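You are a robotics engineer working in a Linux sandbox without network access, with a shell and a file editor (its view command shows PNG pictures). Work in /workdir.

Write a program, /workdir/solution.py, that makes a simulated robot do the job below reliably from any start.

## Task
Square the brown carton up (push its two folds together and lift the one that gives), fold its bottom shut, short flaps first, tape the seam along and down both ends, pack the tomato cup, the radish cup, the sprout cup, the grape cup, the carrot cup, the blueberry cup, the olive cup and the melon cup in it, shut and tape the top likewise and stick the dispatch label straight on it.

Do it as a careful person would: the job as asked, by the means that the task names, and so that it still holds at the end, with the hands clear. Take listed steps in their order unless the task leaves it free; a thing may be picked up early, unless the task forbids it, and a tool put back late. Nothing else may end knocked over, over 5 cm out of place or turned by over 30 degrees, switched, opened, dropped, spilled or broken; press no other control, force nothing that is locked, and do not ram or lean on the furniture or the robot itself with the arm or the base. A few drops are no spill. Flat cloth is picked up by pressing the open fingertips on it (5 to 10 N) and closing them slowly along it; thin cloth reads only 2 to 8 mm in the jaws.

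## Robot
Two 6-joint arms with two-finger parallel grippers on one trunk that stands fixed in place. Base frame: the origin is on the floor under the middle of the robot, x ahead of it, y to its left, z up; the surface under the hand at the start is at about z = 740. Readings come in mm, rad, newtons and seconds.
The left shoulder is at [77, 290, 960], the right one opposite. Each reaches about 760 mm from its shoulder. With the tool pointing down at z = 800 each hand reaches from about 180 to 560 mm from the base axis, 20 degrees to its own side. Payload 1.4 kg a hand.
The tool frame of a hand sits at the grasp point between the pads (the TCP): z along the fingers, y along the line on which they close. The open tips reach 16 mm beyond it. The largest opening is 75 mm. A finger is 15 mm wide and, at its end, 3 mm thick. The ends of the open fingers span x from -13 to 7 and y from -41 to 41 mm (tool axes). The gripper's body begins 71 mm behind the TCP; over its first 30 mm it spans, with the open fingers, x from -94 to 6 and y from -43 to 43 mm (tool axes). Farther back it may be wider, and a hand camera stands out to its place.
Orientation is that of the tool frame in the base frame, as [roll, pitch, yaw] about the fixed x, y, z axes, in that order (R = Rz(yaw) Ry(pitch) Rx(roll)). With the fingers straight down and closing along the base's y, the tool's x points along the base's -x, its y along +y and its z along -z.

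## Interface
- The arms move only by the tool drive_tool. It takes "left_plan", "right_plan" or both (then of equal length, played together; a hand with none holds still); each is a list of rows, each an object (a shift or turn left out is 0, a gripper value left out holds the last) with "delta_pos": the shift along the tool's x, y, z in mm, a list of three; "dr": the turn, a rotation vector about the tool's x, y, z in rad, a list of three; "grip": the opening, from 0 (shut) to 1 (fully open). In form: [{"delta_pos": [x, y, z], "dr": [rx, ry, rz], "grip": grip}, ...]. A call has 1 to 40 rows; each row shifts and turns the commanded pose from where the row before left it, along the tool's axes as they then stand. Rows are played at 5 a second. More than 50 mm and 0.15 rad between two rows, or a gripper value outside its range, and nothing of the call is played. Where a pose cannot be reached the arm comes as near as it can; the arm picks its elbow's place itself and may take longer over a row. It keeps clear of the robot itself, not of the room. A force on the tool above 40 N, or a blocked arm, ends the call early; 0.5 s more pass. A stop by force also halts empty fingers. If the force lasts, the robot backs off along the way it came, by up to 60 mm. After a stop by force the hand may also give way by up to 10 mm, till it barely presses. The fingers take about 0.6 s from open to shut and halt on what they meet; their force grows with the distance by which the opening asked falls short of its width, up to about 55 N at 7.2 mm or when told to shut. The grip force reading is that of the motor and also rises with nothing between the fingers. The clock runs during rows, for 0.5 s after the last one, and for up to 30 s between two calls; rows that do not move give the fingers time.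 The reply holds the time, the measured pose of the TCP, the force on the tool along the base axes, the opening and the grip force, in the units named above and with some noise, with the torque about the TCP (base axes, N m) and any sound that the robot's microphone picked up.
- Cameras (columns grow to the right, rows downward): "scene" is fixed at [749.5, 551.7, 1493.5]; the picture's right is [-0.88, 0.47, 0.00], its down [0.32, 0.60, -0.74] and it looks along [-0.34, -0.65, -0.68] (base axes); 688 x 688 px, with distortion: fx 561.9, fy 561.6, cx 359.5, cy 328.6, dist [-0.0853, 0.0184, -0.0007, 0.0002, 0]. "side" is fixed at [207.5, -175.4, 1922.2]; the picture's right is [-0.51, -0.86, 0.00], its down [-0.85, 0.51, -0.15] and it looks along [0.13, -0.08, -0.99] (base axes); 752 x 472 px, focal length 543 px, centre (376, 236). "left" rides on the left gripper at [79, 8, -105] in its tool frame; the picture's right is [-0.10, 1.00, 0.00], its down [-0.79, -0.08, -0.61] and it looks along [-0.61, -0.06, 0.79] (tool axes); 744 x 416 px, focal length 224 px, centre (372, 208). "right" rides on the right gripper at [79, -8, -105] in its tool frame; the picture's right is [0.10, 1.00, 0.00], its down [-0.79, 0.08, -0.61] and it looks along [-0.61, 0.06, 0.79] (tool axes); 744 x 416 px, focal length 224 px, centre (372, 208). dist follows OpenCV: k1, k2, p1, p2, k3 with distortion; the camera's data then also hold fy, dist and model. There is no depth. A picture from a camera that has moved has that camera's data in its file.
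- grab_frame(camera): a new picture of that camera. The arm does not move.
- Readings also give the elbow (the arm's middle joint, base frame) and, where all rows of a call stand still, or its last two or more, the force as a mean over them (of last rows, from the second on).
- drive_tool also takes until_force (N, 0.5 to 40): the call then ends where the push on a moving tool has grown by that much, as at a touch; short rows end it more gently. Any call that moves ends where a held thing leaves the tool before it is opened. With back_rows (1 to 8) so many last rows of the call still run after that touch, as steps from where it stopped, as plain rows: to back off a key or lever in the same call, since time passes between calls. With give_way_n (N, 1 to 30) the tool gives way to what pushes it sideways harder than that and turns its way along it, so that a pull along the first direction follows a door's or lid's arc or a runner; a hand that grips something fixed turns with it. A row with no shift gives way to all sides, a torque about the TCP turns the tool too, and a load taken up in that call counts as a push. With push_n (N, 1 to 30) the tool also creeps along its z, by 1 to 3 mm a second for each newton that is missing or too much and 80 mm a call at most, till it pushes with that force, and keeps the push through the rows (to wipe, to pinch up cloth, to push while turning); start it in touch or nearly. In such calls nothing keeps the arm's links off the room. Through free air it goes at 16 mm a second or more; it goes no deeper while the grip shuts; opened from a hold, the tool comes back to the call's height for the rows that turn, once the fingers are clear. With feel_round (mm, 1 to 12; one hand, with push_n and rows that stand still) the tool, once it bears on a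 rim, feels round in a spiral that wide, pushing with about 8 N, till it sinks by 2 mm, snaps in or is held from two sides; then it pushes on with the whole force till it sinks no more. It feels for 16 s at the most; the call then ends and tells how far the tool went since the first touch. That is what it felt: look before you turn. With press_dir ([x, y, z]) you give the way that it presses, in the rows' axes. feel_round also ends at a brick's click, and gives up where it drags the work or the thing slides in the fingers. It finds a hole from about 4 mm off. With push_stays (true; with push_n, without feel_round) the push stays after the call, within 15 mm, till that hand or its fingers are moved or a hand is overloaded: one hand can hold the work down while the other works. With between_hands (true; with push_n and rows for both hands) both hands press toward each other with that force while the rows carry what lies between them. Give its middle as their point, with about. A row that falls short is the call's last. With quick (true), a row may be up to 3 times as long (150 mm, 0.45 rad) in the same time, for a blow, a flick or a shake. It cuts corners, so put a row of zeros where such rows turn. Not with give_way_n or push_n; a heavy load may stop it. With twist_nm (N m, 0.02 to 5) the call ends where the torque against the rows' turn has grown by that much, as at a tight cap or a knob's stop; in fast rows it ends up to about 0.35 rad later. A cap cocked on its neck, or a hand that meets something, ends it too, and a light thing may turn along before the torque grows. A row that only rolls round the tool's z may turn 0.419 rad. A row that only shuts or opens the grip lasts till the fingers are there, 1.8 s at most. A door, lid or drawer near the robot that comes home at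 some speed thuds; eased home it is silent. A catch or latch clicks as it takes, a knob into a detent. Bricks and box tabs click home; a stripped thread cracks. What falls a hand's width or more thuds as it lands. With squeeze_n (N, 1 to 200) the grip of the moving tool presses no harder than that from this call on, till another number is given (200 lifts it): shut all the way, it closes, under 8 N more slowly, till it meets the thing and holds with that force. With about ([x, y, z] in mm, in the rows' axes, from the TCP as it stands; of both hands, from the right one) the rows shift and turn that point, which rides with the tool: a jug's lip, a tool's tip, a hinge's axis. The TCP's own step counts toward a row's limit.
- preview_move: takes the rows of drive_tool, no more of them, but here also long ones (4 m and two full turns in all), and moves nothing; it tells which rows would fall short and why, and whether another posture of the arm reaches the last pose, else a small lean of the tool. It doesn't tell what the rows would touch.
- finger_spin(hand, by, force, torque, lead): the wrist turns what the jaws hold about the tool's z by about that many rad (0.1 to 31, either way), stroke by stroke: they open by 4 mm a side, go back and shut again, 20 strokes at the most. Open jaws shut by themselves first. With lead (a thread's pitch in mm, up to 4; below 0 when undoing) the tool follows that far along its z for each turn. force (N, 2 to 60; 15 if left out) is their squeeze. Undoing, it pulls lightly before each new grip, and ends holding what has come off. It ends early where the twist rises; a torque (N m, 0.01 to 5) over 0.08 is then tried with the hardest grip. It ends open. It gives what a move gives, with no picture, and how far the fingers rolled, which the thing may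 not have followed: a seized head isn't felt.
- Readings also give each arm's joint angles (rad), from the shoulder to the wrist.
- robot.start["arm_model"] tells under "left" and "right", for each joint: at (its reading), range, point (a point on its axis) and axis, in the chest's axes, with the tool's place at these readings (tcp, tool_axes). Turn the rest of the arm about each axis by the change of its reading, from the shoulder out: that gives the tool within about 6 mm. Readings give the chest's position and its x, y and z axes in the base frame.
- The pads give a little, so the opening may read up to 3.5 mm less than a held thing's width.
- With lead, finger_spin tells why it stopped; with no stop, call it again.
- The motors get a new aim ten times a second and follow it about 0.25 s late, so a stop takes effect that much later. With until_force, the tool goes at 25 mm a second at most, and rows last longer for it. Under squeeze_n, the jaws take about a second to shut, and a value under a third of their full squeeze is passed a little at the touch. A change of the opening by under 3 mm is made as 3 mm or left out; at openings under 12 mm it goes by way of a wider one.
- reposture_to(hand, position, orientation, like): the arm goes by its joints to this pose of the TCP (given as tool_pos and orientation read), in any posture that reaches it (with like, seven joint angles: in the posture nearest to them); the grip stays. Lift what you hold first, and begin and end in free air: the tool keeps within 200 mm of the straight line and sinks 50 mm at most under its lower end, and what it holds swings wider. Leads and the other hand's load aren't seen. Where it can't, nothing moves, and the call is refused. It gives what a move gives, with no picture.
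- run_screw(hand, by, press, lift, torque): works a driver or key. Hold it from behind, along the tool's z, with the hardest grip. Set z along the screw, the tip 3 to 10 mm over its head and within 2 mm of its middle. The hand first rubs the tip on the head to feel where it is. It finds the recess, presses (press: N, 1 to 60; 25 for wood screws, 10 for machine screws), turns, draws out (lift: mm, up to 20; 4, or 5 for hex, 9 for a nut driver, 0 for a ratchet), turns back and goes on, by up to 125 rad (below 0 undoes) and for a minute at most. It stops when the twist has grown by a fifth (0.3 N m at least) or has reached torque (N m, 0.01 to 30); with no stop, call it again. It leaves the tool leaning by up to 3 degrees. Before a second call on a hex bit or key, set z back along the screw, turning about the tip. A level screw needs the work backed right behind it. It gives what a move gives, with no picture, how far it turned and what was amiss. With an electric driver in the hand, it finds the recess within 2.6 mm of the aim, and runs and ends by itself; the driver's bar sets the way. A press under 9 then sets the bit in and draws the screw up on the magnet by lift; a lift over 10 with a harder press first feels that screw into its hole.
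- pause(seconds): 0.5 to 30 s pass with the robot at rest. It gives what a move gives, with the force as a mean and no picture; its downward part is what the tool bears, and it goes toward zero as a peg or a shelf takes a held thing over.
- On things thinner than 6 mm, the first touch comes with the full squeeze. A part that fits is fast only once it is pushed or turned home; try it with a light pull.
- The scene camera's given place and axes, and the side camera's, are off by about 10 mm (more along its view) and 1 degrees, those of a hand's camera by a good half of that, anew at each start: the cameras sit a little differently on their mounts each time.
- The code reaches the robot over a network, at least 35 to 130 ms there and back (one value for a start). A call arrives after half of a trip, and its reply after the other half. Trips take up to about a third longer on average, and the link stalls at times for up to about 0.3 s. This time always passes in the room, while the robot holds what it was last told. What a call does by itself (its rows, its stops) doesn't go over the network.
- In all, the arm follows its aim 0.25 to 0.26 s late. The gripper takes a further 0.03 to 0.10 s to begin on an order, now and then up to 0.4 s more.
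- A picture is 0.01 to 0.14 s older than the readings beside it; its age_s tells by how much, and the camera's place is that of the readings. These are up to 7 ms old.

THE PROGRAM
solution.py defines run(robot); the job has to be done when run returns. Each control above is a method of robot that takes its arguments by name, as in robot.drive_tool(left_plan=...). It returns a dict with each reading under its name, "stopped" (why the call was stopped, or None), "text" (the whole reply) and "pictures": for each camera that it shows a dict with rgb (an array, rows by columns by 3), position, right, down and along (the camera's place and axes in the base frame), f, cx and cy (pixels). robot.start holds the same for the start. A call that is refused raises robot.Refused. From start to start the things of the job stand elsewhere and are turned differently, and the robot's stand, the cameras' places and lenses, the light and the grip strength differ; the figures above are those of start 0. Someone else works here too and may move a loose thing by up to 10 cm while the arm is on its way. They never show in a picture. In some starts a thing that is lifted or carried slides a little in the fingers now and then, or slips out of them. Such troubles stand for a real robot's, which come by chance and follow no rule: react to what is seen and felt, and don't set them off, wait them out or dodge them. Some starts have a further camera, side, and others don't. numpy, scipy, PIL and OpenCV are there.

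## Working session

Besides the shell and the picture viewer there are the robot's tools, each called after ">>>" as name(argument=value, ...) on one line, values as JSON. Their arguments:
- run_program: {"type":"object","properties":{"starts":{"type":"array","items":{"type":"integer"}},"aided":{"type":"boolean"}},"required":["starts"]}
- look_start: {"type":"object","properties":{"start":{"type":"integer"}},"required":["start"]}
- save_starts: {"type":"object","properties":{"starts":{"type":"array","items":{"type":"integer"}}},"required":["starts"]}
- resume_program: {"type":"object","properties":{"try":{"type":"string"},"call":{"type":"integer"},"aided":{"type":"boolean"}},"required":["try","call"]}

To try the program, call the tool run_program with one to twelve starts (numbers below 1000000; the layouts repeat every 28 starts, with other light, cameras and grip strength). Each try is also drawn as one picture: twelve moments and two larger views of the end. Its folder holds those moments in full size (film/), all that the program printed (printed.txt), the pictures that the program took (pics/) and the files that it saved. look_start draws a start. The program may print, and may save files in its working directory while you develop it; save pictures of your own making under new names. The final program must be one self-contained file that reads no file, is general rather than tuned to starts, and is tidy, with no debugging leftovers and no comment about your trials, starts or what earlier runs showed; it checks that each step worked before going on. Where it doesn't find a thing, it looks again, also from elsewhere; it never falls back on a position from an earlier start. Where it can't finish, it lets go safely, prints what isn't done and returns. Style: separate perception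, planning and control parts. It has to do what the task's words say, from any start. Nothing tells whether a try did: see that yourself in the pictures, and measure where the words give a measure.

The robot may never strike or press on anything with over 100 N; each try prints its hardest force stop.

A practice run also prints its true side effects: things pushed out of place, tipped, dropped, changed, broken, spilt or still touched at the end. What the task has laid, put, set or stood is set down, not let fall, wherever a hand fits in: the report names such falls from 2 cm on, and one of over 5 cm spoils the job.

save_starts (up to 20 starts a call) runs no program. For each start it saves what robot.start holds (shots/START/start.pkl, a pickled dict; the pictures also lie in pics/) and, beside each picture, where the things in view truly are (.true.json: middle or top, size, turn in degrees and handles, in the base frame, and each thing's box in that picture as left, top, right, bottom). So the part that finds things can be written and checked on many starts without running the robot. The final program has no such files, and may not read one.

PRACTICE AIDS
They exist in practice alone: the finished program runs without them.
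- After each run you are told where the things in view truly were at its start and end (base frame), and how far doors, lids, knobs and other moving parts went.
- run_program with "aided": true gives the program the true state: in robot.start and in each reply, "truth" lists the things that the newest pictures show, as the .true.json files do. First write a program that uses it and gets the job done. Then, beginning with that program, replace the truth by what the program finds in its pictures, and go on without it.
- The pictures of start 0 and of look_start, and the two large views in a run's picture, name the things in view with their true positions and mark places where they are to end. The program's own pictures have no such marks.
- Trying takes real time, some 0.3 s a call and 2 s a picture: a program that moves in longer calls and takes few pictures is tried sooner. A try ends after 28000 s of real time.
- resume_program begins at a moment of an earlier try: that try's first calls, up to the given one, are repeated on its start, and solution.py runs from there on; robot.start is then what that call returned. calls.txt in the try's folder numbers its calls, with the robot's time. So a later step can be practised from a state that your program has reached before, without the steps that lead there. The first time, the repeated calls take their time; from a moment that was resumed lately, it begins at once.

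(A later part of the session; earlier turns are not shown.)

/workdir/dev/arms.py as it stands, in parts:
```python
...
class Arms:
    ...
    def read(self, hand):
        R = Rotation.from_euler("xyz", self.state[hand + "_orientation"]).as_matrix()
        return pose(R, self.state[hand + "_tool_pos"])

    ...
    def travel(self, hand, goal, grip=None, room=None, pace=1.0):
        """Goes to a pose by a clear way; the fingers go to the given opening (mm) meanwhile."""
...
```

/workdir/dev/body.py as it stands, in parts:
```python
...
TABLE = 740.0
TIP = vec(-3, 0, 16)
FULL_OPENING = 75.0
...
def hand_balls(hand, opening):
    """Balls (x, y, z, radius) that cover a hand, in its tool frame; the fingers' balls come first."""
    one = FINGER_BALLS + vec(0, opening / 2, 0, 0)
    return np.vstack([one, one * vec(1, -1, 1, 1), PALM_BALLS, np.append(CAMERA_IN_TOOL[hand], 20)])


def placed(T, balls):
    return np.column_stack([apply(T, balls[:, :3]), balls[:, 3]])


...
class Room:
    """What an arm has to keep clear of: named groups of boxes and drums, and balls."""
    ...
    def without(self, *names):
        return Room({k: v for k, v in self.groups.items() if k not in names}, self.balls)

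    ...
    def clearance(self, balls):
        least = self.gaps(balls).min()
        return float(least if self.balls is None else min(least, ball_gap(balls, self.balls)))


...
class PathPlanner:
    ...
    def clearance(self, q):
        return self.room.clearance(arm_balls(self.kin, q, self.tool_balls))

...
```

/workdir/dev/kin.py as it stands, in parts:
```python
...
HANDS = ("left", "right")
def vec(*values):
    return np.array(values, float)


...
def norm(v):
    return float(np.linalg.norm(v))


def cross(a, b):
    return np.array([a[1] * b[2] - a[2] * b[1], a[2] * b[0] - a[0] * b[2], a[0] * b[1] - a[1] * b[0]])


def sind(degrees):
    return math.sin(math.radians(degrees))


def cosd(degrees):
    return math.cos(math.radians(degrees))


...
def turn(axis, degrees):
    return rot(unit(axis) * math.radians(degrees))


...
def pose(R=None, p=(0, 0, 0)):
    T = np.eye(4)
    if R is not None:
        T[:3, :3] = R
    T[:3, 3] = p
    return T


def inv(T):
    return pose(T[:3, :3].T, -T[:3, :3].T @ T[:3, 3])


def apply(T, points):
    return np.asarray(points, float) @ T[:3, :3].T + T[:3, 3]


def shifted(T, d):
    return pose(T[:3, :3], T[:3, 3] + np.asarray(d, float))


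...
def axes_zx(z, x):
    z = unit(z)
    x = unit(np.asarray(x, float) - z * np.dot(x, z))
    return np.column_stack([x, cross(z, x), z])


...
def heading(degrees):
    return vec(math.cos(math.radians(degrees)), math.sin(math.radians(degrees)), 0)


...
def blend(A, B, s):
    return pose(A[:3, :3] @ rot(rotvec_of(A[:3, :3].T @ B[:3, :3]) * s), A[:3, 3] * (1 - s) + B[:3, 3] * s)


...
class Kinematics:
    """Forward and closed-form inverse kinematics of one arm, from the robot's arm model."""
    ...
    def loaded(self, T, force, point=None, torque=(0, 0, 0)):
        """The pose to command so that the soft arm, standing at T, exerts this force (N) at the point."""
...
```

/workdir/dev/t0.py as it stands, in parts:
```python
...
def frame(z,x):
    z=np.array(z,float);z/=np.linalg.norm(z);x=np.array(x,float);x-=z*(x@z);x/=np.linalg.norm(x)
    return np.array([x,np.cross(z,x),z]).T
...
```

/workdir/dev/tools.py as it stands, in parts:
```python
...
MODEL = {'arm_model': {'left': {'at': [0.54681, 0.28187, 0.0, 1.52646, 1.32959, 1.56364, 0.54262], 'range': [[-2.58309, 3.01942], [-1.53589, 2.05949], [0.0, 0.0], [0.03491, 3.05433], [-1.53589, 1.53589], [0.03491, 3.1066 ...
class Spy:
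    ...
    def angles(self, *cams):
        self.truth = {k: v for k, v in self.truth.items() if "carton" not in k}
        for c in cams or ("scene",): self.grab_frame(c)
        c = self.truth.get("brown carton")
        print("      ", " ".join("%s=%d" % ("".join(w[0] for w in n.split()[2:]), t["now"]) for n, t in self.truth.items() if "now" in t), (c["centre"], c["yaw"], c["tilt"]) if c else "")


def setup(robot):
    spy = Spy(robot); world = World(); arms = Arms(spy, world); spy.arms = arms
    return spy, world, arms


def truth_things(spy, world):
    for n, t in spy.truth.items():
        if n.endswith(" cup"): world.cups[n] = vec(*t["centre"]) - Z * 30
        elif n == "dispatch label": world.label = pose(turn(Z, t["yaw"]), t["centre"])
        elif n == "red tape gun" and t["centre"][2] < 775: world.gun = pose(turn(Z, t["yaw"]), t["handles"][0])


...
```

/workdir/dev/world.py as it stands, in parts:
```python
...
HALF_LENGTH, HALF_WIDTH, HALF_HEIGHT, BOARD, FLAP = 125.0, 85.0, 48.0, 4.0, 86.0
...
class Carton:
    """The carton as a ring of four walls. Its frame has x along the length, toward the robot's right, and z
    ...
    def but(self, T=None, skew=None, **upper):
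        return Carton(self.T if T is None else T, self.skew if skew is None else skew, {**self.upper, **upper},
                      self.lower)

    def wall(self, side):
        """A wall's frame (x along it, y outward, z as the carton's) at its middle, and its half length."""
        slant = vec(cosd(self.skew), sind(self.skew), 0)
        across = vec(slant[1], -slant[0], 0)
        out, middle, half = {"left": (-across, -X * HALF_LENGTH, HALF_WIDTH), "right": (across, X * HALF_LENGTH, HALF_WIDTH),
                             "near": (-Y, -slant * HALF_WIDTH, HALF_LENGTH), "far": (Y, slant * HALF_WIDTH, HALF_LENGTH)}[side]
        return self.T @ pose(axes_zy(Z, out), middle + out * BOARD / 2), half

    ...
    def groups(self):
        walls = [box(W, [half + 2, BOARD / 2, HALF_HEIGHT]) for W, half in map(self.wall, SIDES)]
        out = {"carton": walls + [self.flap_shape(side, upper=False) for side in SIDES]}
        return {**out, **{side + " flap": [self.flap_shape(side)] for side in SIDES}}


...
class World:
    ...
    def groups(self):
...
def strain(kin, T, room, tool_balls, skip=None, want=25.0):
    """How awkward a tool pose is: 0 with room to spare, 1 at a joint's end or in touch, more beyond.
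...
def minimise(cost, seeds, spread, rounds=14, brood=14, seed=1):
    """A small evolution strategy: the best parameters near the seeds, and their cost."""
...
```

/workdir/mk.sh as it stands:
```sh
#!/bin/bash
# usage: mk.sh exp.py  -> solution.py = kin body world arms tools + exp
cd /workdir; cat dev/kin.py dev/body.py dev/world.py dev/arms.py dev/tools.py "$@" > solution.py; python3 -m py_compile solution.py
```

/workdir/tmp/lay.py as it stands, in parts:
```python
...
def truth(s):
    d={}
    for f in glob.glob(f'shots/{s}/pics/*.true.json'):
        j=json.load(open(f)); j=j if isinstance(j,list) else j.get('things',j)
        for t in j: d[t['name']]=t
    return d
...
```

```bash
cd /workdir; cat dev/e8.py; echo ------; cat dev/e9.py; echo ------; cat dev/e10.py; echo -----; cat dev/ctl.py; cat mont.py; cat dev/cam.py
```

```text
def run(robot):
    g=Rig(robot)
    c,ex,ey=vec(435,65,740),-Y,X
    A=c-125*ex; B=c+125*ex; C=B+170*ex
    t=lambda p,tilt: tool(p,ex*sd(tilt)-Z*cd(tilt))
    def cr(p,tau,w,F=(0,0,0)):
        R=axes_zy(-ex*sd(tau)-Z*cd(tau),-ex)
        T=pose(R,p-R@vec(-3,-w/2,16))
        return g.kin['right'].loaded(T,F,p)
    g.verbose=False
    g.both([t(A-ex*10+Z*150,5)],[t(C+ex*12+Z*150,-5)],grips=(0,0))
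    g.both([t(A-ex*10+Z*15,5),t(A-ex*10+Z*0,5)],[t(C+ex*12+Z*15,-5),t(C+ex*12+Z*0,-5)])
    g.verbose=True
    g.both([push(g,'left',t(A-ex*3,8),ex*5)],[push(g,'right',t(C+ex*3,-8),-ex*5)],step=5)
    for F,z in ((15,10),(28,15),(28,45)):
        g.both([push(g,'left',t(A+ex*3,8),ex*F)],[push(g,'right',t(C-ex*5+Z*z,-8),-ex*F)],step=5,tag='F%d'%F)
    angles(g)
    A0=A.copy()
    def arc(th,sh,tl,F):
        A=A0+ex*sh; B=A+250*ex
        P=B+(170 if th<35 and F>5 else 158)*(ex*cd(th)+Z*sd(th))
        g.both([push(g,'left',t(A+Z*(3 if th<50 and F>5 else 12),tl),ex*F)],[push(g,'right',t(P,-15 if F>5 else -35),-ex*F)],step=12,tag='th%d'%th)
        return A,B
    for a in ((30,0,8,12),(45,20,10,10),(60,70,20,9),(75,120,25,8),(90,165,35,7),(105,165,40,6)):
        A,B=arc(*a)
    angles(g)
    for th in (80,55,30):
        arc(th,165,40,0)
    angles(g)
    g.move('right',shifted(g.aim['right'],ex*40),shifted(g.aim['right'],ex*50+Z*40),grip=None); angles(g)
    g.snap('side')
------
def run(robot):
    g=Rig(robot)
    c,ex,ey=vec(436,-95,740),-Y,X
    A=c-125*ex; B=c+125*ex
    t=lambda p,tilt: tool(p,ex*sd(tilt)-Z*cd(tilt))
    def cr(p,tau,w,F=(0,0,0)):
        R=axes_zy(-ex*sd(tau)-Z*cd(tau),-ex)@turn(Y,-20)
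        T=pose(R,p-R@vec(-3,-w/2,16))
        return g.kin['right'].loaded(T,F,p)
    def on(th,r,tau,F=(0,0,0)): return cr(B+r*(ex*cd(th)+Z*sd(th)),tau,75,F)
    g.move('right',shifted(on(40,170,50),ex*30+Z*20),grip=1)
    g.move('right',on(40,145,50),step=15)
    def cradle(th,F,w=75):
        tau=min(45,(180-th)*0.45)
        a=w*sd(tau)/sd(th)
        return cr(B+(170-a)*(ex*cd(th)+Z*sd(th)),tau,w,F)
    for th in (55,70):
        g.move('right',on(th,130,48,-ex*2),step=12,tag='%d'%th)
    angles(g)
    g.move('right',cradle(85,-ex*2-Z*2),step=10,tag='85')
    g.move('right',cradle(97,-ex*2-Z*10),step=8,tag='97'); angles(g)
    g.move('left',t(A-ex*30+Z*20,40),t(A-ex*190+Z*200,20))
    angles(g)
    for th,F in ((110,8),(125,5),(140,3),(150,3)):
        g.move('right',cradle(th,-ex*1.5-Z*F),step=10,tag='%d'%th); angles(g)
    g.move('right',*[cradle(th,Z*0) for th in (140,125,110,95)],step=15); angles(g)
    g.move('right',shifted(cradle(85,Z*0),Z*30+ex*30),shifted(cradle(85,Z*0),Z*70+ex*70),step=15); angles(g)
    g.snap('side')
------


def quarter(spy, world, arms, c1, ph, psi=(30,30), lift=0):
    C=world.carton; c0=C.T[:3,3]+Z*lift; ex=C.T[:3,0]; ey=cross(Z,ex)
    def at(h,c,f,out=0,F=0):
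        a=ex if h=='left' else -ex; p=c-a*(129+out)
        return arms.kin[h].loaded(wall_grip(p,a,ey*cosd(f)-Z*sind(f),psi[h=='right']),a*F,p)
    pair=lambda *a:[at(h,*a) for h in HANDS]
    for h in HANDS:
        print(h,'strain',strain(arms.kin[h],at(h,c0,ph,25),arms.room(h),hand_balls(h,75))[0])
        arms.travel(h,at(h,c0,ph,25),grip=75)
    arms.both([pair(c0,ph,0,7)],step=6); spy.angles()
    h0,h1=c0[2]-740,c1[2]-740
    path=[(c0+Z*25,ph)]
    for k in np.linspace(0,1,7)[1:]:
        c=c0+(c1-c0)*k; c[2]=740+h0*cosd(90*k)+h1*sind(90*k)+20
        path.append((c,ph+90*k))
    for part in (path[:1],path[1:4],path[4:]):
        arms.both([pair(c,f,0,7) for c,f in part],step=12,swing=0.08); spy.angles()
    arms.both([pair(c1,ph+90,0,7)],step=5); spy.angles()
    arms.both([pair(c1,ph+90,30,0)],step=8); spy.angles()


def run(robot):
    spy,world,arms=setup(robot)
    print(os.path.exists('/workdir/NOTES.md'), os.getcwd())
    spy.angles('scene','side'); truth_things(spy,world)
    world.gun=pose(turn(Z,10),[365,-367,769])
    ex=-Y
    world.carton=Carton(pose(axes_zx(-X,ex),vec(441,-103,829)),84)
    t=lambda p:tool_at(p,axes_zy(-Z+X*0.2+Y*0.4,Y))
    arms.grip('right',0)
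    T=t(vec(350,-245,800)); print(strain(arms.kin['right'],T,arms.room('right'),hand_balls('right',0))[0])
    T=t(vec(441,-243,850)); print(strain(arms.kin['right'],T,arms.room('right'),hand_balls('right',0))[0])
    arms.travel('right',t(vec(441,-246,815)))
    arms.move('right',t(vec(441,-215,800)),t(vec(441,-180,785)),t(vec(441,-128,785)),step=12)
    arms.move('right',t(vec(441,-160,800))); spy.angles()
    c=spy.truth['brown carton']; ex=heading(c['yaw'])
    world.carton=Carton(pose(axes_zx(cross(ex,Z),ex),vec(*c['centre'])+Z*87+ex*7),85)
    quarter(spy,world,arms,vec(410,0,874),30)
    print({k:(v.get('centre'),v.get('now')) for k,v in spy.truth.items() if 'carton' in k})
-----
# ----------------------------------------------------------------- control

MODEL = {'arm_model': {'left': {'at': [0.54681, 0.28187, 0.0, 1.52646, 1.32959, 1.56364, 0.54262], 'range': [[-2.58309, 3.01942], [-1.53589, 2.05949], [0.0, 0.0], [0.03491, 3.05433], [-1.53589, 1.53589], [0.03491, 3.10669], [-2.05949, 2.05949]], 'point': [[60.0, 300.0, -40.9], [77.1, 289.6, 0.0], [77.1, 289.6, 0.0], [139.8, 251.4, 253.6], [355.3, 120.2, 254.2], [389.3, 99.6, 180.4], [355.5, 119.8, 144.9]], 'axis': [[0.0, 0.0, -1.0], [0.5199, 0.8542, 0.0], [0.0, 0.0, 0.0], [0.5199, 0.8542, 0.0], [0.5199, 0.8542, 0.0], [0.8542, -0.5199, 0.0037], [0.0006, 0.008, 1.0]], 'slides': [False, False, False, False, False, False, False], 'tcp': [311.4, 119.0, 14.0], 'tool_axes': [[-1.0, 0.0043, 0.0005], [0.0042, 1.0, -0.008], [-0.0006, -0.008, -1.0]]}, 'right': {'at': [0.31608, 0.28152, 0.0, 1.52699, 1.32837, 1.57464, 0.31137], 'range': [[-2.58309, 3.01942], [-1.53589, 2.05949], [0.0, 0.0], [0.03491, 3.05433], [-1.53589, 1.53589], [0.03491, 3.10669], [-2.05949, 2.05949]], 'point': [[60.0, -300.0, -40.9], [79.0, -293.8, 0.0],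 [79.0, -293.8, 0.0], [148.7, -271.0, 253.6], [388.4, -192.6, 254.3], [426.3, -180.2, 180.4], [389.0, -192.6, 145.0]], 'axis': [[0.0, 0.0, 1.0], [-0.3108, 0.9505, 0.0], [0.0, 0.0, 0.0], [-0.3108, 0.9505, 0.0], [-0.3108, 0.9505, 0.0], [-0.9505, -0.3108, -0.0047], [0.0057, -0.0022, -1.0]], 'slides': [False, False, False, False, False, False, False], 'tcp': [345.7, -193.1, 13.7], 'tool_axes': [[-1.0, -0.0048, -0.0057], [-0.0047, 1.0, -0.0022], [0.0057, -0.0022, -1.0]]}}, 'chest axes': [[1.0, 0.0, 0.0], [0.0, 1.0, 0.0], [0.0, 0.0, 1.0]], 'chest position': [0.0, 0.0, 960.0]}


class Rig:
    def __init__(self, robot, model=None):
        self.robot = robot
        self.state = robot.start
        base = robot.start if "arm_model" in robot.start else MODEL
        self.kin = {h: Kinematics(base, h) for h in HANDS}
        self.aim = {h: self.read(h) for h in HANDS}
        self.truth = {}
        self.note(robot.start)
        self.verbose = True

    def note(self, r):
        for t in r.get("truth", []) or []:
            self.truth[t["name"]] = t

    def read(self, hand):
        R = Rotation.from_euler("xyz", self.state[hand + "_orientation"]).as_matrix()
        return pose(R, self.state[hand + "_tool_pos"])

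    def joints(self, hand):
        return np.array(self.state[hand + "_joint angles"], float)[Kinematics.USED]

    def force(self, hand):
        return np.array(self.state[hand + "_ft_force"], float)

    def opening(self, hand):
        return self.state[hand + "_opening"]

    def play(self, paths, tag="", **options):
        """paths: hand -> list of (pose, grip or None), one a row."""
        n = max(len(p) for p in paths.values())
        paths = {h: list(p) + [(p[-1][0], None)] * (n - len(p)) for h, p in paths.items()}
        for h, p in paths.items():
            s = min(self.kin[h].slack(T) for T, g in p)
            if s < 0.0:
                print("   !! slack", h, tag, round(s, 2), [round(self.kin[h].slack(T), 2) for T, g in p])
        for first in range(0, n, 40):
            plans = {}
            for h, path in paths.items():
                rows = []
                for T, grip in path[first:first + 40]:
                    step = inv(self.aim[h]) @ T
                    row = {"delta_pos": step[:3, 3].tolist(), "dr": rotvec_of(step[:3, :3]).tolist()}
                    if grip is not None:
                        row["grip"] = float(grip)
                    rows.append(row)
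                    self.aim[h] = T
                plans[h + "_plan"] = rows
            self.state = self.robot.drive_tool(**plans, **options)
            self.note(self.state)
            with open("log.txt", "a") as f:
                f.write(repr({"tag": tag, "aim": {h: self.aim[h].tolist() for h in HANDS}, "s": {k: v for k, v in self.state.items() if k not in ("pictures", "text")}}) + "\n")
            if self.verbose:
                self.report(paths, tag)
            if self.state["stopped"] or "out of reach" in self.state["text"] or any(k in options for k in ("push_n", "give_way_n")):
                for h in paths:
                    self.aim[h] = self.read(h)
            if self.state["stopped"]:
                return self.state["stopped"]
        return None

    def report(self, hands, tag):
        s = "%5.1f %-10s" % (self.state["t"], tag)
        for h in hands:
            T, A = self.read(h), self.aim[h]
            s += " %s p%s e%s a%.1f F%s o%.1f" % (h[0].upper(), np.round(T[:3, 3]).astype(int), np.round(T[:3, 3] - A[:3, 3], 1),
                                         math.degrees(gap(T, A)[1]), np.round(self.force(h)).astype(int), self.opening(h))
        extra = [l for l in self.state["text"].split("\n") if not l.startswith(("t:", "left_", "right_", "stops so", "stopped in", "chest", "left joints", "right joints", "truth"))]
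        print(s, (self.state["stopped"] or "")[:90], " | ".join(extra)[:200])

    def line(self, start, poses, step=30.0, swing=0.12, grip=None):
        out, A = [], start
        for B in poses:
            d, a = gap(A, B)
            n = max(1, math.ceil(d / step - 1e-6), math.ceil(a / swing - 1e-6))
            out += [(blend(A, B, (i + 1) / n), grip) for i in range(n)]
            A = B
        return out

    def move(self, hand, *poses, step=30.0, swing=0.12, grip=None, tag="", **options):
        return self.play({hand: self.line(self.aim[hand], poses, step, swing, grip)}, tag, **options)

    def both(self, lefts, rights, step=30.0, swing=0.12, grips=(None, None), tag="", **options):
        paths = {h: [] for h in HANDS}
        A = [self.aim[h] for h in HANDS]
        for B in zip(lefts, rights):
            n = max(len(self.line(a, [b], step, swing)) for a, b in zip(A, B))
            for h, a, b, g in zip(HANDS, A, B, grips):
                paths[h] += [(blend(a, b, (i + 1) / n), g) for i in range(n)]
            A = B
        return self.play(paths, tag, **options)

    def jpath(self, hand, T, grip=None):
        K = self.kin[hand]
        qa, qb = K.inverse(self.aim[hand]), K.inverse(T)
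        if qa is None:
            qa = self.joints(hand)
        fine = [K.forward(qa + (qb - qa) * s) for s in np.linspace(0, 1, 101)[1:-1]] + [T]
        out, last, prev = [], self.aim[hand], self.aim[hand]
        for P in fine:
            d, a = gap(last, P)
            if d > 42 or a > 0.135:
                out.append((prev, grip))
                last = prev
            prev = P
        return out + [(T, grip)]

    def jmove(self, hand, T, grip=None, tag=""):
        return self.play({hand: self.jpath(hand, T, grip)}, tag)

    def grip(self, hand, value, rows=1, **options):
        return self.play({hand: [(self.aim[hand], value)] * rows}, "grip", **options)

    def snap(self, camera):
        r = self.robot.grab_frame(camera=camera)
        self.note(r)
        return r["pictures"][camera]

    def show(self, *keys):
        for n, t in self.truth.items():
            if any(k in n for k in keys):
                print("      ", n.replace("brown ", ""), {k: v for k, v in t.items() if k in ("centre", "top", "yaw", "tilt", "now", "handles")})


CAM = {"left": pose(axes_zx([-0.61, -0.06, 0.79], [-0.10, 1.0, 0.0]), [79, 8, -105]),
       "right": pose(axes_zx([-0.61, 0.06, 0.79], [0.10, 1.0, 0.0]), [79, -8, -105])}


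def view_pose(rig, hand, target, direction, distance, low=790):
    """Dev only: a reachable pose whose camera sees the target along about that direction."""
    best = None
    d = unit(direction)
    for u in (0, -0.5, 0.5, -0.9, 0.9):
        for v in (-0.45, -0.25, -0.6):
            ray = unit([u, v, 1])
            R0 = Rotation.align_vectors([d], [ray])[0].as_matrix()
            for roll in range(0, 360, 10):
                T = pose(turn(d, roll) @ R0, np.asarray(target) - d * distance) @ inv(CAM[hand])
                pts = apply(T, [[0, 41, 16], [0, -41, 16], [-94, 43, -71], [-94, -43, -71], [90, 0, -105]])
                if pts[:, 2].min() < low:
                    continue
                s = min(rig.kin[hand].slack(T), 0.3) - 0.15 * abs(u) - 0.1 * abs(v + 0.45)
                if rig.kin[hand].slack(T) > 0.03 and (best is None or s > best[0]):
                    best = (s, T)


np.set_printoptions(precision=1, suppress=True, linewidth=220)


def carton_truth(g):
    """Dev only: frame of the front wall for a carton that lies on it."""
    t = g.truth["brown carton"]
    return vec(*t["centre"]), heading(t["yaw"]), heading(t["yaw"] + 90)


def angles(g, cams=("scene",)):
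    g.truth = {k: v for k, v in g.truth.items() if "carton" not in k}
    for c in cams:
        g.snap(c)
    print("      ", " ".join("%s=%d" % ("".join(w[0] for w in n.split()[2:]) + n.split()[2][1], t["now"]) for n, t in g.truth.items() if "now" in t),
          {k: g.truth["brown carton"][k] for k in ("centre", "yaw", "tilt")} if "brown carton" in g.truth else "")


TIP = vec(-3, 0, 16)


def tool(tip, z, y=Y):
    R = axes_zy(z, y)
    return pose(R, tip - R @ TIP)


def push(g, hand, T, F):
    return g.kin[hand].loaded(T, F, apply(T, TIP))


def tip(g, hand):
    return apply(g.read(hand), TIP)


def sd(a):
    return math.sin(math.radians(a))


def cd(a):
    return math.cos(math.radians(a))


ROLLER = vec(232, -41, 0)


def gun_at(p, d, beta):
    u = -(d * cd(beta) + Z * sd(beta))
    v = -d * sd(beta) + Z * cd(beta)
    R = np.column_stack([u, v, cross(u, v)])
    return pose(R, p - R @ ROLLER)


def gun_grasp(kind, gam, at, w=0):
    return pose(axes_zy(-Z * cd(gam) + X * sd(gam), Y if kind == "P" else -Y), [at, 0, w])


def gun_truth(g):
    t = g.truth["red tape gun"]
    return pose(turn(Z, t["yaw"]), t["handles"][0])


def gun_state(g, Q):
    G = g.read("right") @ inv(Q)
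    r = apply(G, ROLLER)
    return "roller %s beta %.0f" % (np.round(r), math.degrees(math.atan2(-G[2, 0], G[2, 1])))


def wall_grip(p, a, e, psi, side=1):
    R = axes_zx(a * cd(psi) + e * sd(psi), side * (a * sd(psi) - e * cd(psi)))
    return pose(R, p - R @ TIP)


def quarter(g, c0, c1, ph=30, psi=30, F=7, ex=-Y, peak=170):
    """Dev: quarter turn forward of the carton whose wall centre is c0, to c1."""
    ey = cross(Z, ex)
    def at(h, c, f, out=0, F=0):
        a = ex if h == 'left' else -ex
        p = c - a * (125 + out)
        return g.kin[h].loaded(wall_grip(p, a, ey * cd(f) - Z * sd(f), psi), a * F, p)
    g.play({h: g.jpath(h, at(h, c0 + Z * 110, ph + 15, 30), 1) for h in HANDS}, 'above')
    g.both([at('left', c0, ph, 25)], [at('right', c0, ph, 25)], step=20, tag='beside')
    g.both([at('left', c0, ph, 0, F)], [at('right', c0, ph, 0, F)], step=6, tag='press')
    angles(g)
    path = [(c0 + Z * 25, ph)]
    h0, h1 = c0[2] - 740, c1[2] - 740
    for k in np.linspace(0, 1, 7)[1:]:
        c = c0 + (c1 - c0) * k
        c[2] = 740 + max(h0 * cd(90 * k) + h1 * sd(90 * k), 0) + 20
        path.append((c, ph + 90 * k))
    return at, path
import sys,glob,cv2,numpy as np,os
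# mont.py run pattern [cols] [scale] [first:last]
run=sys.argv[1]
if run=='last': run=sorted(glob.glob('runs/*'),key=os.path.getmtime)[-1]
elif not os.path.isdir(run): run=glob.glob(f'runs/{int(run):03d}_*')[0]
pats=sys.argv[2].split(',')
fs=sorted(f for p in pats for f in glob.glob(f'{run}/pics/*{p}*.png') if not os.path.basename(f).startswith('000'))
cols=int(sys.argv[3]) if len(sys.argv)>3 else 2
sc=float(sys.argv[4]) if len(sys.argv)>4 else 1
if len(sys.argv)>5 and sys.argv[5]!=':':
    a,b=sys.argv[5].split(':'); fs=fs[int(a) if a else None:int(b) if b else None]
crop=[int(v) for v in sys.argv[6].split(',')] if len(sys.argv)>6 else None
ims=[]
for f in fs:
    im=cv2.imread(f)
    if crop: im=im[crop[1]:crop[3],crop[0]:crop[2]]
    im=cv2.resize(im,None,fx=sc,fy=sc,interpolation=cv2.INTER_AREA if sc<1 else cv2.INTER_CUBIC)
    cv2.putText(im,os.path.basename(f)[:-4],(4,14),0,0.5,(0,255,255),1); ims.append(im)
H=max(i.shape[0] for i in ims);W=max(i.shape[1] for i in ims)
rows=(len(ims)+cols-1)//cols
out=np.zeros((rows*H,cols*W,3),np.uint8)
for k,i in enumerate(ims): out[k//cols*H:k//cols*H+i.shape[0],k%cols*W:k%cols*W+i.shape[1]]=i
cv2.imwrite('tmp/m.png',out); print(run,len(ims),out.shape)
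import json,cv2,numpy as np
def load(path):
    d=json.load(open(path[:-4]+'.json')); d['bgr']=cv2.imread(path)
    d['R']=np.array([d['right'],d['down'],d['along']]).T; d['p']=np.array(d['position'],float)
    return d
def project(d,P):
    c=(np.asarray(P,float)-d['p'])@d['R']; x=c[...,0]/c[...,2]; y=c[...,1]/c[...,2]
    if 'dist' in d:
        k1,k2,p1,p2,k3=d['dist'][:5]; r=x*x+y*y; s=1+k1*r+k2*r*r+k3*r**3
        x,y=x*s+2*p1*x*y+p2*(r+2*x*x),y*s+p1*(r+2*y*y)+2*p2*x*y
    return np.stack([x*d['f']+d['cx'],y*d.get('fy',d['f'])+d['cy']],-1)
def rect(d,o,ex,ey,xr,yr,s=3):
    xs=np.arange(xr[0],xr[1],1/s); ys=np.arange(yr[1],yr[0],-1/s)
    P=np.asarray(o,float)+xs[None,:,None]*np.asarray(ex,float)+ys[:,None,None]*np.asarray(ey,float)
    uv=project(d,P).astype(np.float32)-0.5
    im=cv2.remap(d['bgr'],uv[...,0],uv[...,1],cv2.INTER_CUBIC)
    for x in range(int(np.ceil(xr[0]/20))*20,xr[1],20):
        u=int((x-xr[0])*s); im[::4,u]=(255,255,0); cv2.putText(im,str(x),(u+2,12),0,.4,(0,255,255),1)
    for y in range(int(np.ceil(yr[0]/20))*20,yr[1],20):
        v=min(int((yr[1]-y)*s),im.shape[0]-1); im[v,::4]=(255,255,0); cv2.putText(im,str(y),(2,v-2),0,.4,(0,255,255),1)
    return im
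```

View /workdir/start0/pics/000_scene.png

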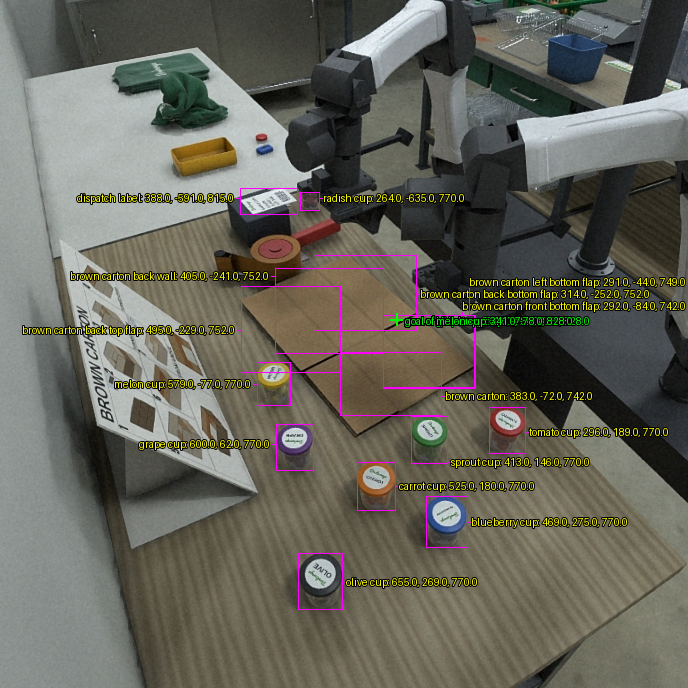

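```bash
cd /workdir; tail -3 runs/025_start11/calls.txt; tail -3 runs/026_start11/calls.txt; ./mk.sh dev/e10.py
```

```text
42 52.8 s drive_tool
43 53.0 s grab_frame
44 53.1 s grab_frame
39 55.6 s grab_frame
40 57.2 s drive_tool
41 57.4 s grab_frame
```

>>> resume_program(try="025_start11", call=44, aided=true)

```text
start 11: the program crashed; ended at 63 s after 8 calls; force stops 0; side effects: cup carton right top is still touched; grape cup is still touched; picture: runs/028_start11/film.png
truly, at the start (base frame, mm): brown carton middle [435.0, 65.0, 742.0], turned -90.0 degrees; tomato cup middle [408.0, 251.0, 770.0], turned 72.0 degrees; brown carton inside top [393.0, 65.0, 828.0], turned -90.0 degrees; radish cup middle [323.0, -532.0, 770.0], turned 174.0 degrees; sprout cup middle [404.0, 373.0, 770.0], turned 97.0 degrees; grape cup middle [504.0, 273.0, 770.0], turned 157.0 degrees; carrot cup middle [660.0, 352.0, 770.0], turned 110.0 degrees; blueberry cup middle [569.0, 384.0, 770.0], turned 164.0 degrees; olive cup middle [620.0, 210.0, 770.0], turned -94.0 degrees; melon cup middle [778.0, 278.0, 770.0], turned -145.0 degrees; dispatch label middle [510.0, -475.0, 815.0], turned -90.0 degrees; brown carton back bottom flap middle [344.0, -105.0, 752.0], turned to 0.0 degrees (shut 90.0, open 0.0); brown carton front bottom flap middle [344.0, 65.0, 742.0], turned to 0.0 degrees (shut 90.0, open 0.0); brown carton left bottom flap middle [348.0, 105.0, 749.0], turned to 0.0 degrees (shut 90.0, open 0.0); brown carton back wall middle [435.0, -105.0, 752.0], turned to 178.0 degrees (shut 90.0, open 0.0); brown carton left wall middle [435.0, 105.0, 749.0], turned to 2.0 degrees (shut 90.0, open 0.0)
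truly, at the end (base frame, mm): brown carton middle [452.0, -8.0, 742.0], turned -95.0 degrees; tomato cup middle [364.0, 320.0, 770.0], turned 76.0 degrees; brown carton inside top [410.0, -5.0, 828.0], turned -95.0 degrees; radish cup middle [323.0, -532.0, 770.0], turned 174.0 degrees; sprout cup middle [404.0, 373.0, 770.0], turned 97.0 degrees; carrot cup middle [660.0, 352.0, 770.0], turned 110.0 degrees; blueberry cup middle [569.0, 384.0, 770.0], turned 164.0 degrees; olive cup middle [620.0, 210.0, 770.0], turned -94.0 degrees; melon cup middle [778.0, 278.0, 770.0], turned -145.0 degrees; dispatch label middle [510.0, -475.0, 815.0], turned -90.0 degrees; brown carton right wall middle [441.0, -138.0, 829.0], turned to 87.7 degrees (shut 90.0, open 0.0); brown carton left wall middle [462.0, 115.0, 829.0], turned to 87.7 degrees (shut 90.0, open 0.0); brown carton left top flap middle [549.0, 107.0, 829.0], turned to 1.3 degrees (shut 90.0, open 0.0); brown carton right bottom flap middle [354.0, -131.0, 828.0], turned to -0.0 degrees (shut 90.0, open 0.0); brown carton right top flap middle [529.0, -145.0, 828.0], turned to 0.1 degrees (shut 90.0, open 0.0); brown carton left bottom flap middle [375.0, 122.0, 829.0], turned to 0.0 degrees (shut 90.0, open 0.0)
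truly, parts that move: brown carton back bottom flap turns from 90 (shut) to 0 (open) degrees: 0 at the start, 0 to 0 on the way, 0 at the end; brown carton front bottom flap turns from 90 (shut) to 0 (open) degrees: 0 at the start, 0 to 0.5 on the way, 0.5 at the end; brown carton left bottom flap turns from 90 (shut) to 0 (open) degrees: 0 at the start, 0 to 0 on the way, 0 at the end; brown carton back wall turns from 90 (shut) to 0 (open) degrees: 178 at the start, 45 to 178 on the way, 95 at the end; brown carton left wall turns from 90 (shut) to 0 (open) degrees: 2 at the start, 2 to 103.3 on the way, 87.7 at the end; brown carton left top flap turns from 90 (shut) to 0 (open) degrees: 1.4 at the start, 1.3 to 1.4 on the way, 1.3 at the end; brown carton right wall turns from 90 (shut) to 0 (open) degrees: 47.6 at the start, 47.6 to 135.1 on the way, 87.7 at the end; brown carton right bottom flap turns from 90 (shut) to 0 (open) degrees: -0 at the start, -0 to -0 on the way, -0 at the end
True /workdir/runs/028_start11
       rw=84 rbf=0 bw=95 rtf=0 bbf=0 ([441.0, -94.0, 742.0], -90.0, 0)
  3  54.6 run:707          R[ 423 -283  970] e[0 0 0] a0 F[ 2 -1  1] o0.0 
1.1527504417080936
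0.9920401636911685
  4  56.0 run>:710         R[ 438 -251  830] e[3 1 1] a1 F[1 0 2] o0.0 
  5  59.0 run:711          R[ 435 -133  801] e[0 1 2] a1 F[-5 -2  2] o0.0 
  6  60.0 run:712          R[ 437 -165  814] e[2 1 0] a0 F[ 6  0 -2] o0.0 
       rw=87 rbf=0 rtf=0 lw=87 ([452.0, -8.0, 742.0], -95.0, 0)
left strain 1.6308035944375974
  8  63.4 quarter>:686     L[477 157 861] e[21  6 27] a20 F[ 8  6 22] o73.1 
right strain 1.630947307629203
Traceback (most recent call last):
  File "solution.py", line 715, in run
    quarter(spy,world,arms,vec(410,0,874),30)
    ~~~~~~~^^^^^^^^^^^^^^^^^^^^^^^^^^^^^^^^^^
  File "solution.py", line 686, in quarter
    arms.travel(h,at(h,c0,ph,25),grip=75)
    ~~~~~~~~~~~^^^^^^^^^^^^^^^^^^^^^^^^^^
  File "solution.py", line 610, in travel
    raise Trouble("no clear way for the %s arm" % hand)
<run_path>.Trouble: no clear way for the right arm
```

```bash
cd /workdir; cat tmp/lay.py; ls tmp | head -50
```

```text
exec(open('dev/kin.py').read())
import json,glob
def truth(s):
    d={}
    for f in glob.glob(f'shots/{s}/pics/*.true.json'):
        j=json.load(open(f)); j=j if isinstance(j,list) else j.get('things',j)
        for t in j: d[t['name']]=t
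    return d
if __name__=='__main__':
  S=0.26; W,H=int(1560*S),int(1000*S)
  out=np.full((H*7,W*4,3),255,np.uint8)
  for s in range(28):
    d=truth(s); im=out[s//4*H:(s//4+1)*H,s%4*W:(s%4+1)*W]
    P=lambda p:(int((780-p[1])*S),int((950-p[0])*S))
    def poly(c,yaw,pts,col):
        cv2.polylines(im,[np.array([P(vec(*c)+heading(yaw)*a+heading(yaw+90)*b) for a,b in pts],np.int32)],True,col,1,cv2.LINE_AA)
    rect=lambda a0,a1,b0,b1:[(a0,b0),(a1,b0),(a1,b1),(a0,b1)]
    poly((410,0,0),-90,rect(-129,129,-89,89),(0,200,0)); poly((0,0,0),0,rect(-50,120,-400,400),(150,150,150))
    cv2.rectangle(im,(0,0),(W-1,H-1),(200,200,200)); cv2.putText(im,str(s),(4,14),0,.5,(0,0,0))
    for n,t in d.items():
        if n.endswith('cup'): cv2.circle(im,P(t['centre']),int(28*S),(200,0,0),1,cv2.LINE_AA)
        elif n=='brown carton': poly(t['centre'],t['yaw'],rect(-125,295,-134,134),(0,100,200))
        elif n=='red tape gun' and 'handles' in t:
            o=t['handles'][0]; poly(o,t['yaw'],rect(-60,60,-11,11),(0,0,255))
            cv2.circle(im,P(vec(*o)+heading(t['yaw'])*118+heading(t['yaw']+90)*26),int(55*S),(0,0,255)); cv2.circle(im,P(vec(*o)+heading(t['yaw'])*232-heading(t['yaw']+90)*41),4,(0,0,0))
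        elif n=='dispatch label': poly(t['centre'],t['yaw'],rect(-45,45,-57,85),(0,0,0))
        elif 'leaflet' in n or 'sheet' in n or 'card' in n and 'carton' not in n: poly(t['centre'],t.get('yaw',0),rect(-190,190,-60,60),(150,0,150))
    if s==0: print({n:t for n,t in d.items() if 'cup' not in n and 'carton' not in n})
  cv2.imwrite('tmp/m.png',out)
a.png
b.png
lay.py
m.png
s1.py
stiff.py
t.py
```

View /workdir/runs/028_start11/film.png

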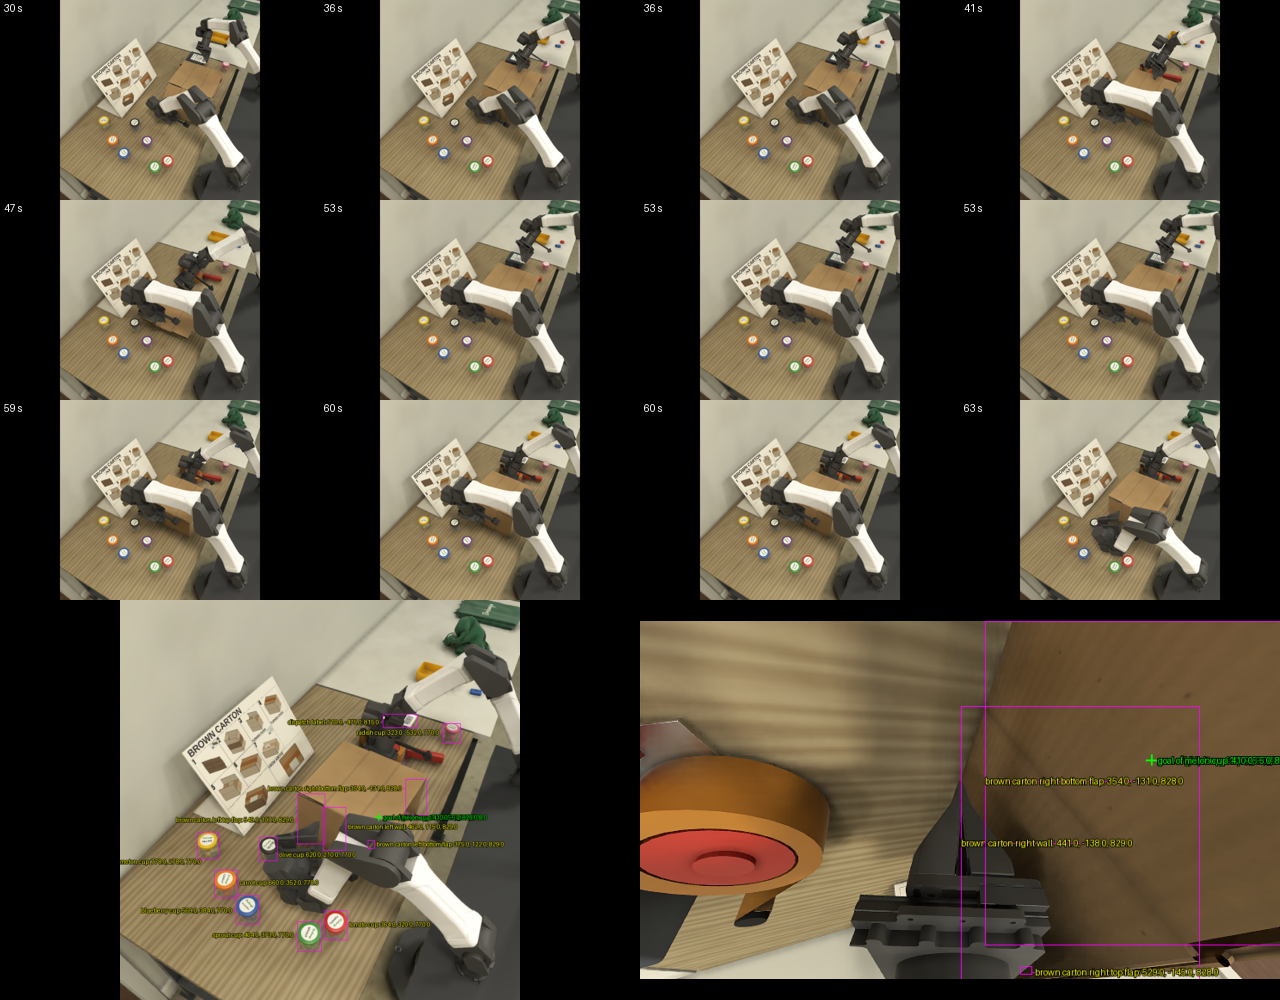

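```bash
cd /workdir
cat > dev/plans.py <<'E'


def tool_at(p, R, point=TIP):
    return pose(R, p - R @ point)


FINGERTIPS = [0, 1, 8, 9]


def lowest(carton):
    return min(T[2, 3] - np.abs(T[2, :3]) @ half for group in carton.groups().values() for T, half, _ in group)


def set_down(carton):
    return carton.but(shifted(carton.T, Z * (TABLE - lowest(carton))))


def end_grip(hand, place, pitch, lean, out=0.0):
    """In the carton's frame: an open hand with both tips on an end wall."""
    inward = X if hand == "left" else -X
    way = vec(0, cosd(pitch), sind(pitch))
    R = axes_zx(inward * cosd(lean) + way * sind(lean), inward * sind(lean) - way * cosd(lean))
    return tool_at(vec(0, *place) - inward * (HALF_LENGTH + BOARD + out), R)


def carry_path(carton, goal, count=6, lift=20.0):
    """The carton's poses from where it stands to the goal, clear of the table."""
    path = [set_down(carton.but(blend(carton.T, goal, k / count))).T for k in range(count + 1)]
    return [path[0]] + [shifted(T, Z * lift) for T in path] + [path[-1]]


def plan_carry(kins, world, goal):
    """Where both hands press on the end walls to carry the carton to the goal: their poses in its frame."""
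    path = carry_path(world.carton, goal, 4)
    room = Room(world.groups()).without(*world.carton.groups())
    body = Room(world.carton.but(np.eye(4)).groups())
    balls = {hand: hand_balls(hand, FULL_OPENING) for hand in HANDS}

    def cost(hand, place, pitch, lean):
        grip, off = end_grip(hand, place, pitch, lean), end_grip(hand, place, pitch, lean, 25)
        worst = [1 - body.clearance(np.delete(placed(grip, balls[hand]), FINGERTIPS, 0)[np.r_[1:6, 7:len(balls[hand]) - 4]]) / 15]
        for T, local in [(path[0], off), (path[-1], off)] + [(T, grip) for T in path[2:-2] + [path[0], path[-1]]]:
            value, arm = strain(kins[hand], T @ local, room, balls[hand], want=20)
            worst.append(value if arm is None else max(value, 1 - body.clearance(placed(inv(T), arm[len(balls[hand]):])) / 25))
        return max(worst) + 0.1 * np.mean(worst)

    def total(p):
        both = [cost("left", p[:2], p[2], p[3]), cost("right", p[:2], p[4], p[5])]
        reach = max(abs(p[1]) + 41 * abs(cosd(pitch)) for pitch in (p[2], p[4]))
        return max(both) + 0.3 * sum(both) + max(0, abs(p[0]) - 35) / 20 + max(0, reach - 44) / 15 + norm(p[:2]) / 300

    seeds = []
    for down in (20, 45, 70, 100, 130):
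        way = world.carton.T[:3, :3].T @ (X * cosd(down) - Z * sind(down))
        pitch = math.degrees(math.atan2(way[2], way[1]))
        seeds += [(0, 0, pitch, lean, pitch, lean) for lean in (25, 40)]
    p, value = minimise(total, seeds, (12, 6, 12, 7, 12, 7), rounds=20)
    return p, [cost("left", p[:2], p[2], p[3]), cost("right", p[:2], p[4], p[5])]
E
cat > tmp/t.py <<'E'
for f in 'kin body world arms tools plans'.split(): exec(open(f'dev/{f}.py').read())
import time
kins={h:Kinematics(MODEL,h) for h in HANDS}
w=World(); w.gun=pose(turn(Z,10),[365,-367,769]); w.label=pose(turn(Z,-90),[510,-475,815])
w.cups={str(i):vec(x,y,740) for i,(x,y) in enumerate([(364,320),(404,373),(504,273),(620,210),(569,384)])}
for (x,y,yaw) in ((441,-100,-90),(452,-8,-95),(410,0,-90),(380,0,-90)):
  ex=heading(yaw)
  w.carton=Carton(pose(axes_zx(cross(ex,Z),ex),vec(x,y,829)),88)
  for gx in (380,420):
    t=time.time(); p,c=plan_carry(kins,w,pose(turn(Z,-90),[gx,0,874])); print(x,y,yaw,gx,p,np.round(c,2).tolist(),round(time.time()-t,1))
E
python3 tmp/t.py
```

```text
441 -100 -90 380 [  26.1    9.2 -118.    35.4 -115.7   44.4] [0.43, 0.44] 1.1
441 -100 -90 420 [  25.8   13.8 -113.1   20.9 -107.4   47.8] [0.45, 0.42] 1.0
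452 -8 -95 380 [  26.1   -3.7 -110.8   42.8 -114.8   39.8] [-0.0, 0.21] 1.1
452 -8 -95 420 [   5.5    1.2 -112.8   44.8 -115.6   42.1] [0.34, 0.49] 1.1
410 0 -90 380 [  22.5    0.2 -114.1   29.3 -115.7   32.7] [0.1, 0.16] 1.0
410 0 -90 420 [   6.2  -12.9 -114.3   32.3 -115.5   40.3] [0.23, 0.35] 1.0
380 0 -90 380 [  34.1   -3.  -114.8   27.2 -114.9   27.8] [0.14, 0.15] 1.0
380 0 -90 420 [  25.    -3.8 -112.8   23.1 -113.    25.3] [0.28, 0.32] 1.0
```

```bash
cd /workdir; tail -4 runs/028_start11/calls.txt
python3 - <<'E'
import re
s=open('dev/tools.py').read()
s=s[:s.index('def tool_at')]+'''
def carton_parts(spy):
    for n,t in spy.truth.items():
        if 'carton' in n: print('   ',n[12:],{k:v for k,v in t.items() if k in('centre','top','now','yaw','tilt')})
'''
open('dev/tools.py','w').write(s)
E
sed -i 's#dev/tools.py#dev/plans.py dev/tools.py#' mk.sh
cat > dev/e11.py <<'E'


def carry(spy, world, arms, goal):
    p,c=plan_carry(arms.kin,world,goal); print(p,c)
    path=carry_path(world.carton,goal)
    def pair(T,out=0,F=0):
        r=[]
        for h,(pitch,lean) in zip(HANDS,(p[2:4],p[4:6])):
            P=T@end_grip(h,p[:2],pitch,lean,out)
            r.append(arms.kin[h].loaded(P,T[:3,0]*(F if h=='left' else -F),apply(P,TIP)))
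        return r
    for h,T in zip(HANDS,pair(path[0],25)): arms.travel(h,T,grip=75)
    arms.both([pair(path[0],0,7)],step=6); spy.angles()
    for part in (path[1:2],path[2:5],path[5:-1]):
        arms.both([pair(T,0,7) for T in part],step=12,swing=0.08); spy.angles()
    arms.both([pair(path[-1],0,7)],step=5); spy.angles()
    arms.both([pair(path[-1],25,0)],step=8); spy.angles('scene','side')
    world.carton=world.carton.but(path[-1])


def run(robot):
    spy,world,arms=setup(robot)
    spy.angles('scene','side'); truth_things(spy,world)
    world.gun=pose(turn(Z,10),[365,-367,769]); world.cups['grape cup']=vec(504,273,740)
    ex=heading(-95)
    world.carton=Carton(pose(axes_zx(cross(ex,Z),ex),vec(452,-8,829)+ex*3),88)
    carry(spy,world,arms,pose(turn(Z,-90),[390,0,874]))
    carton_parts(spy)
E
./mk.sh dev/e11.py
```

```text
49 59.0 s drive_tool
50 60.0 s drive_tool
51 60.2 s grab_frame
52 63.4 s drive_tool
```

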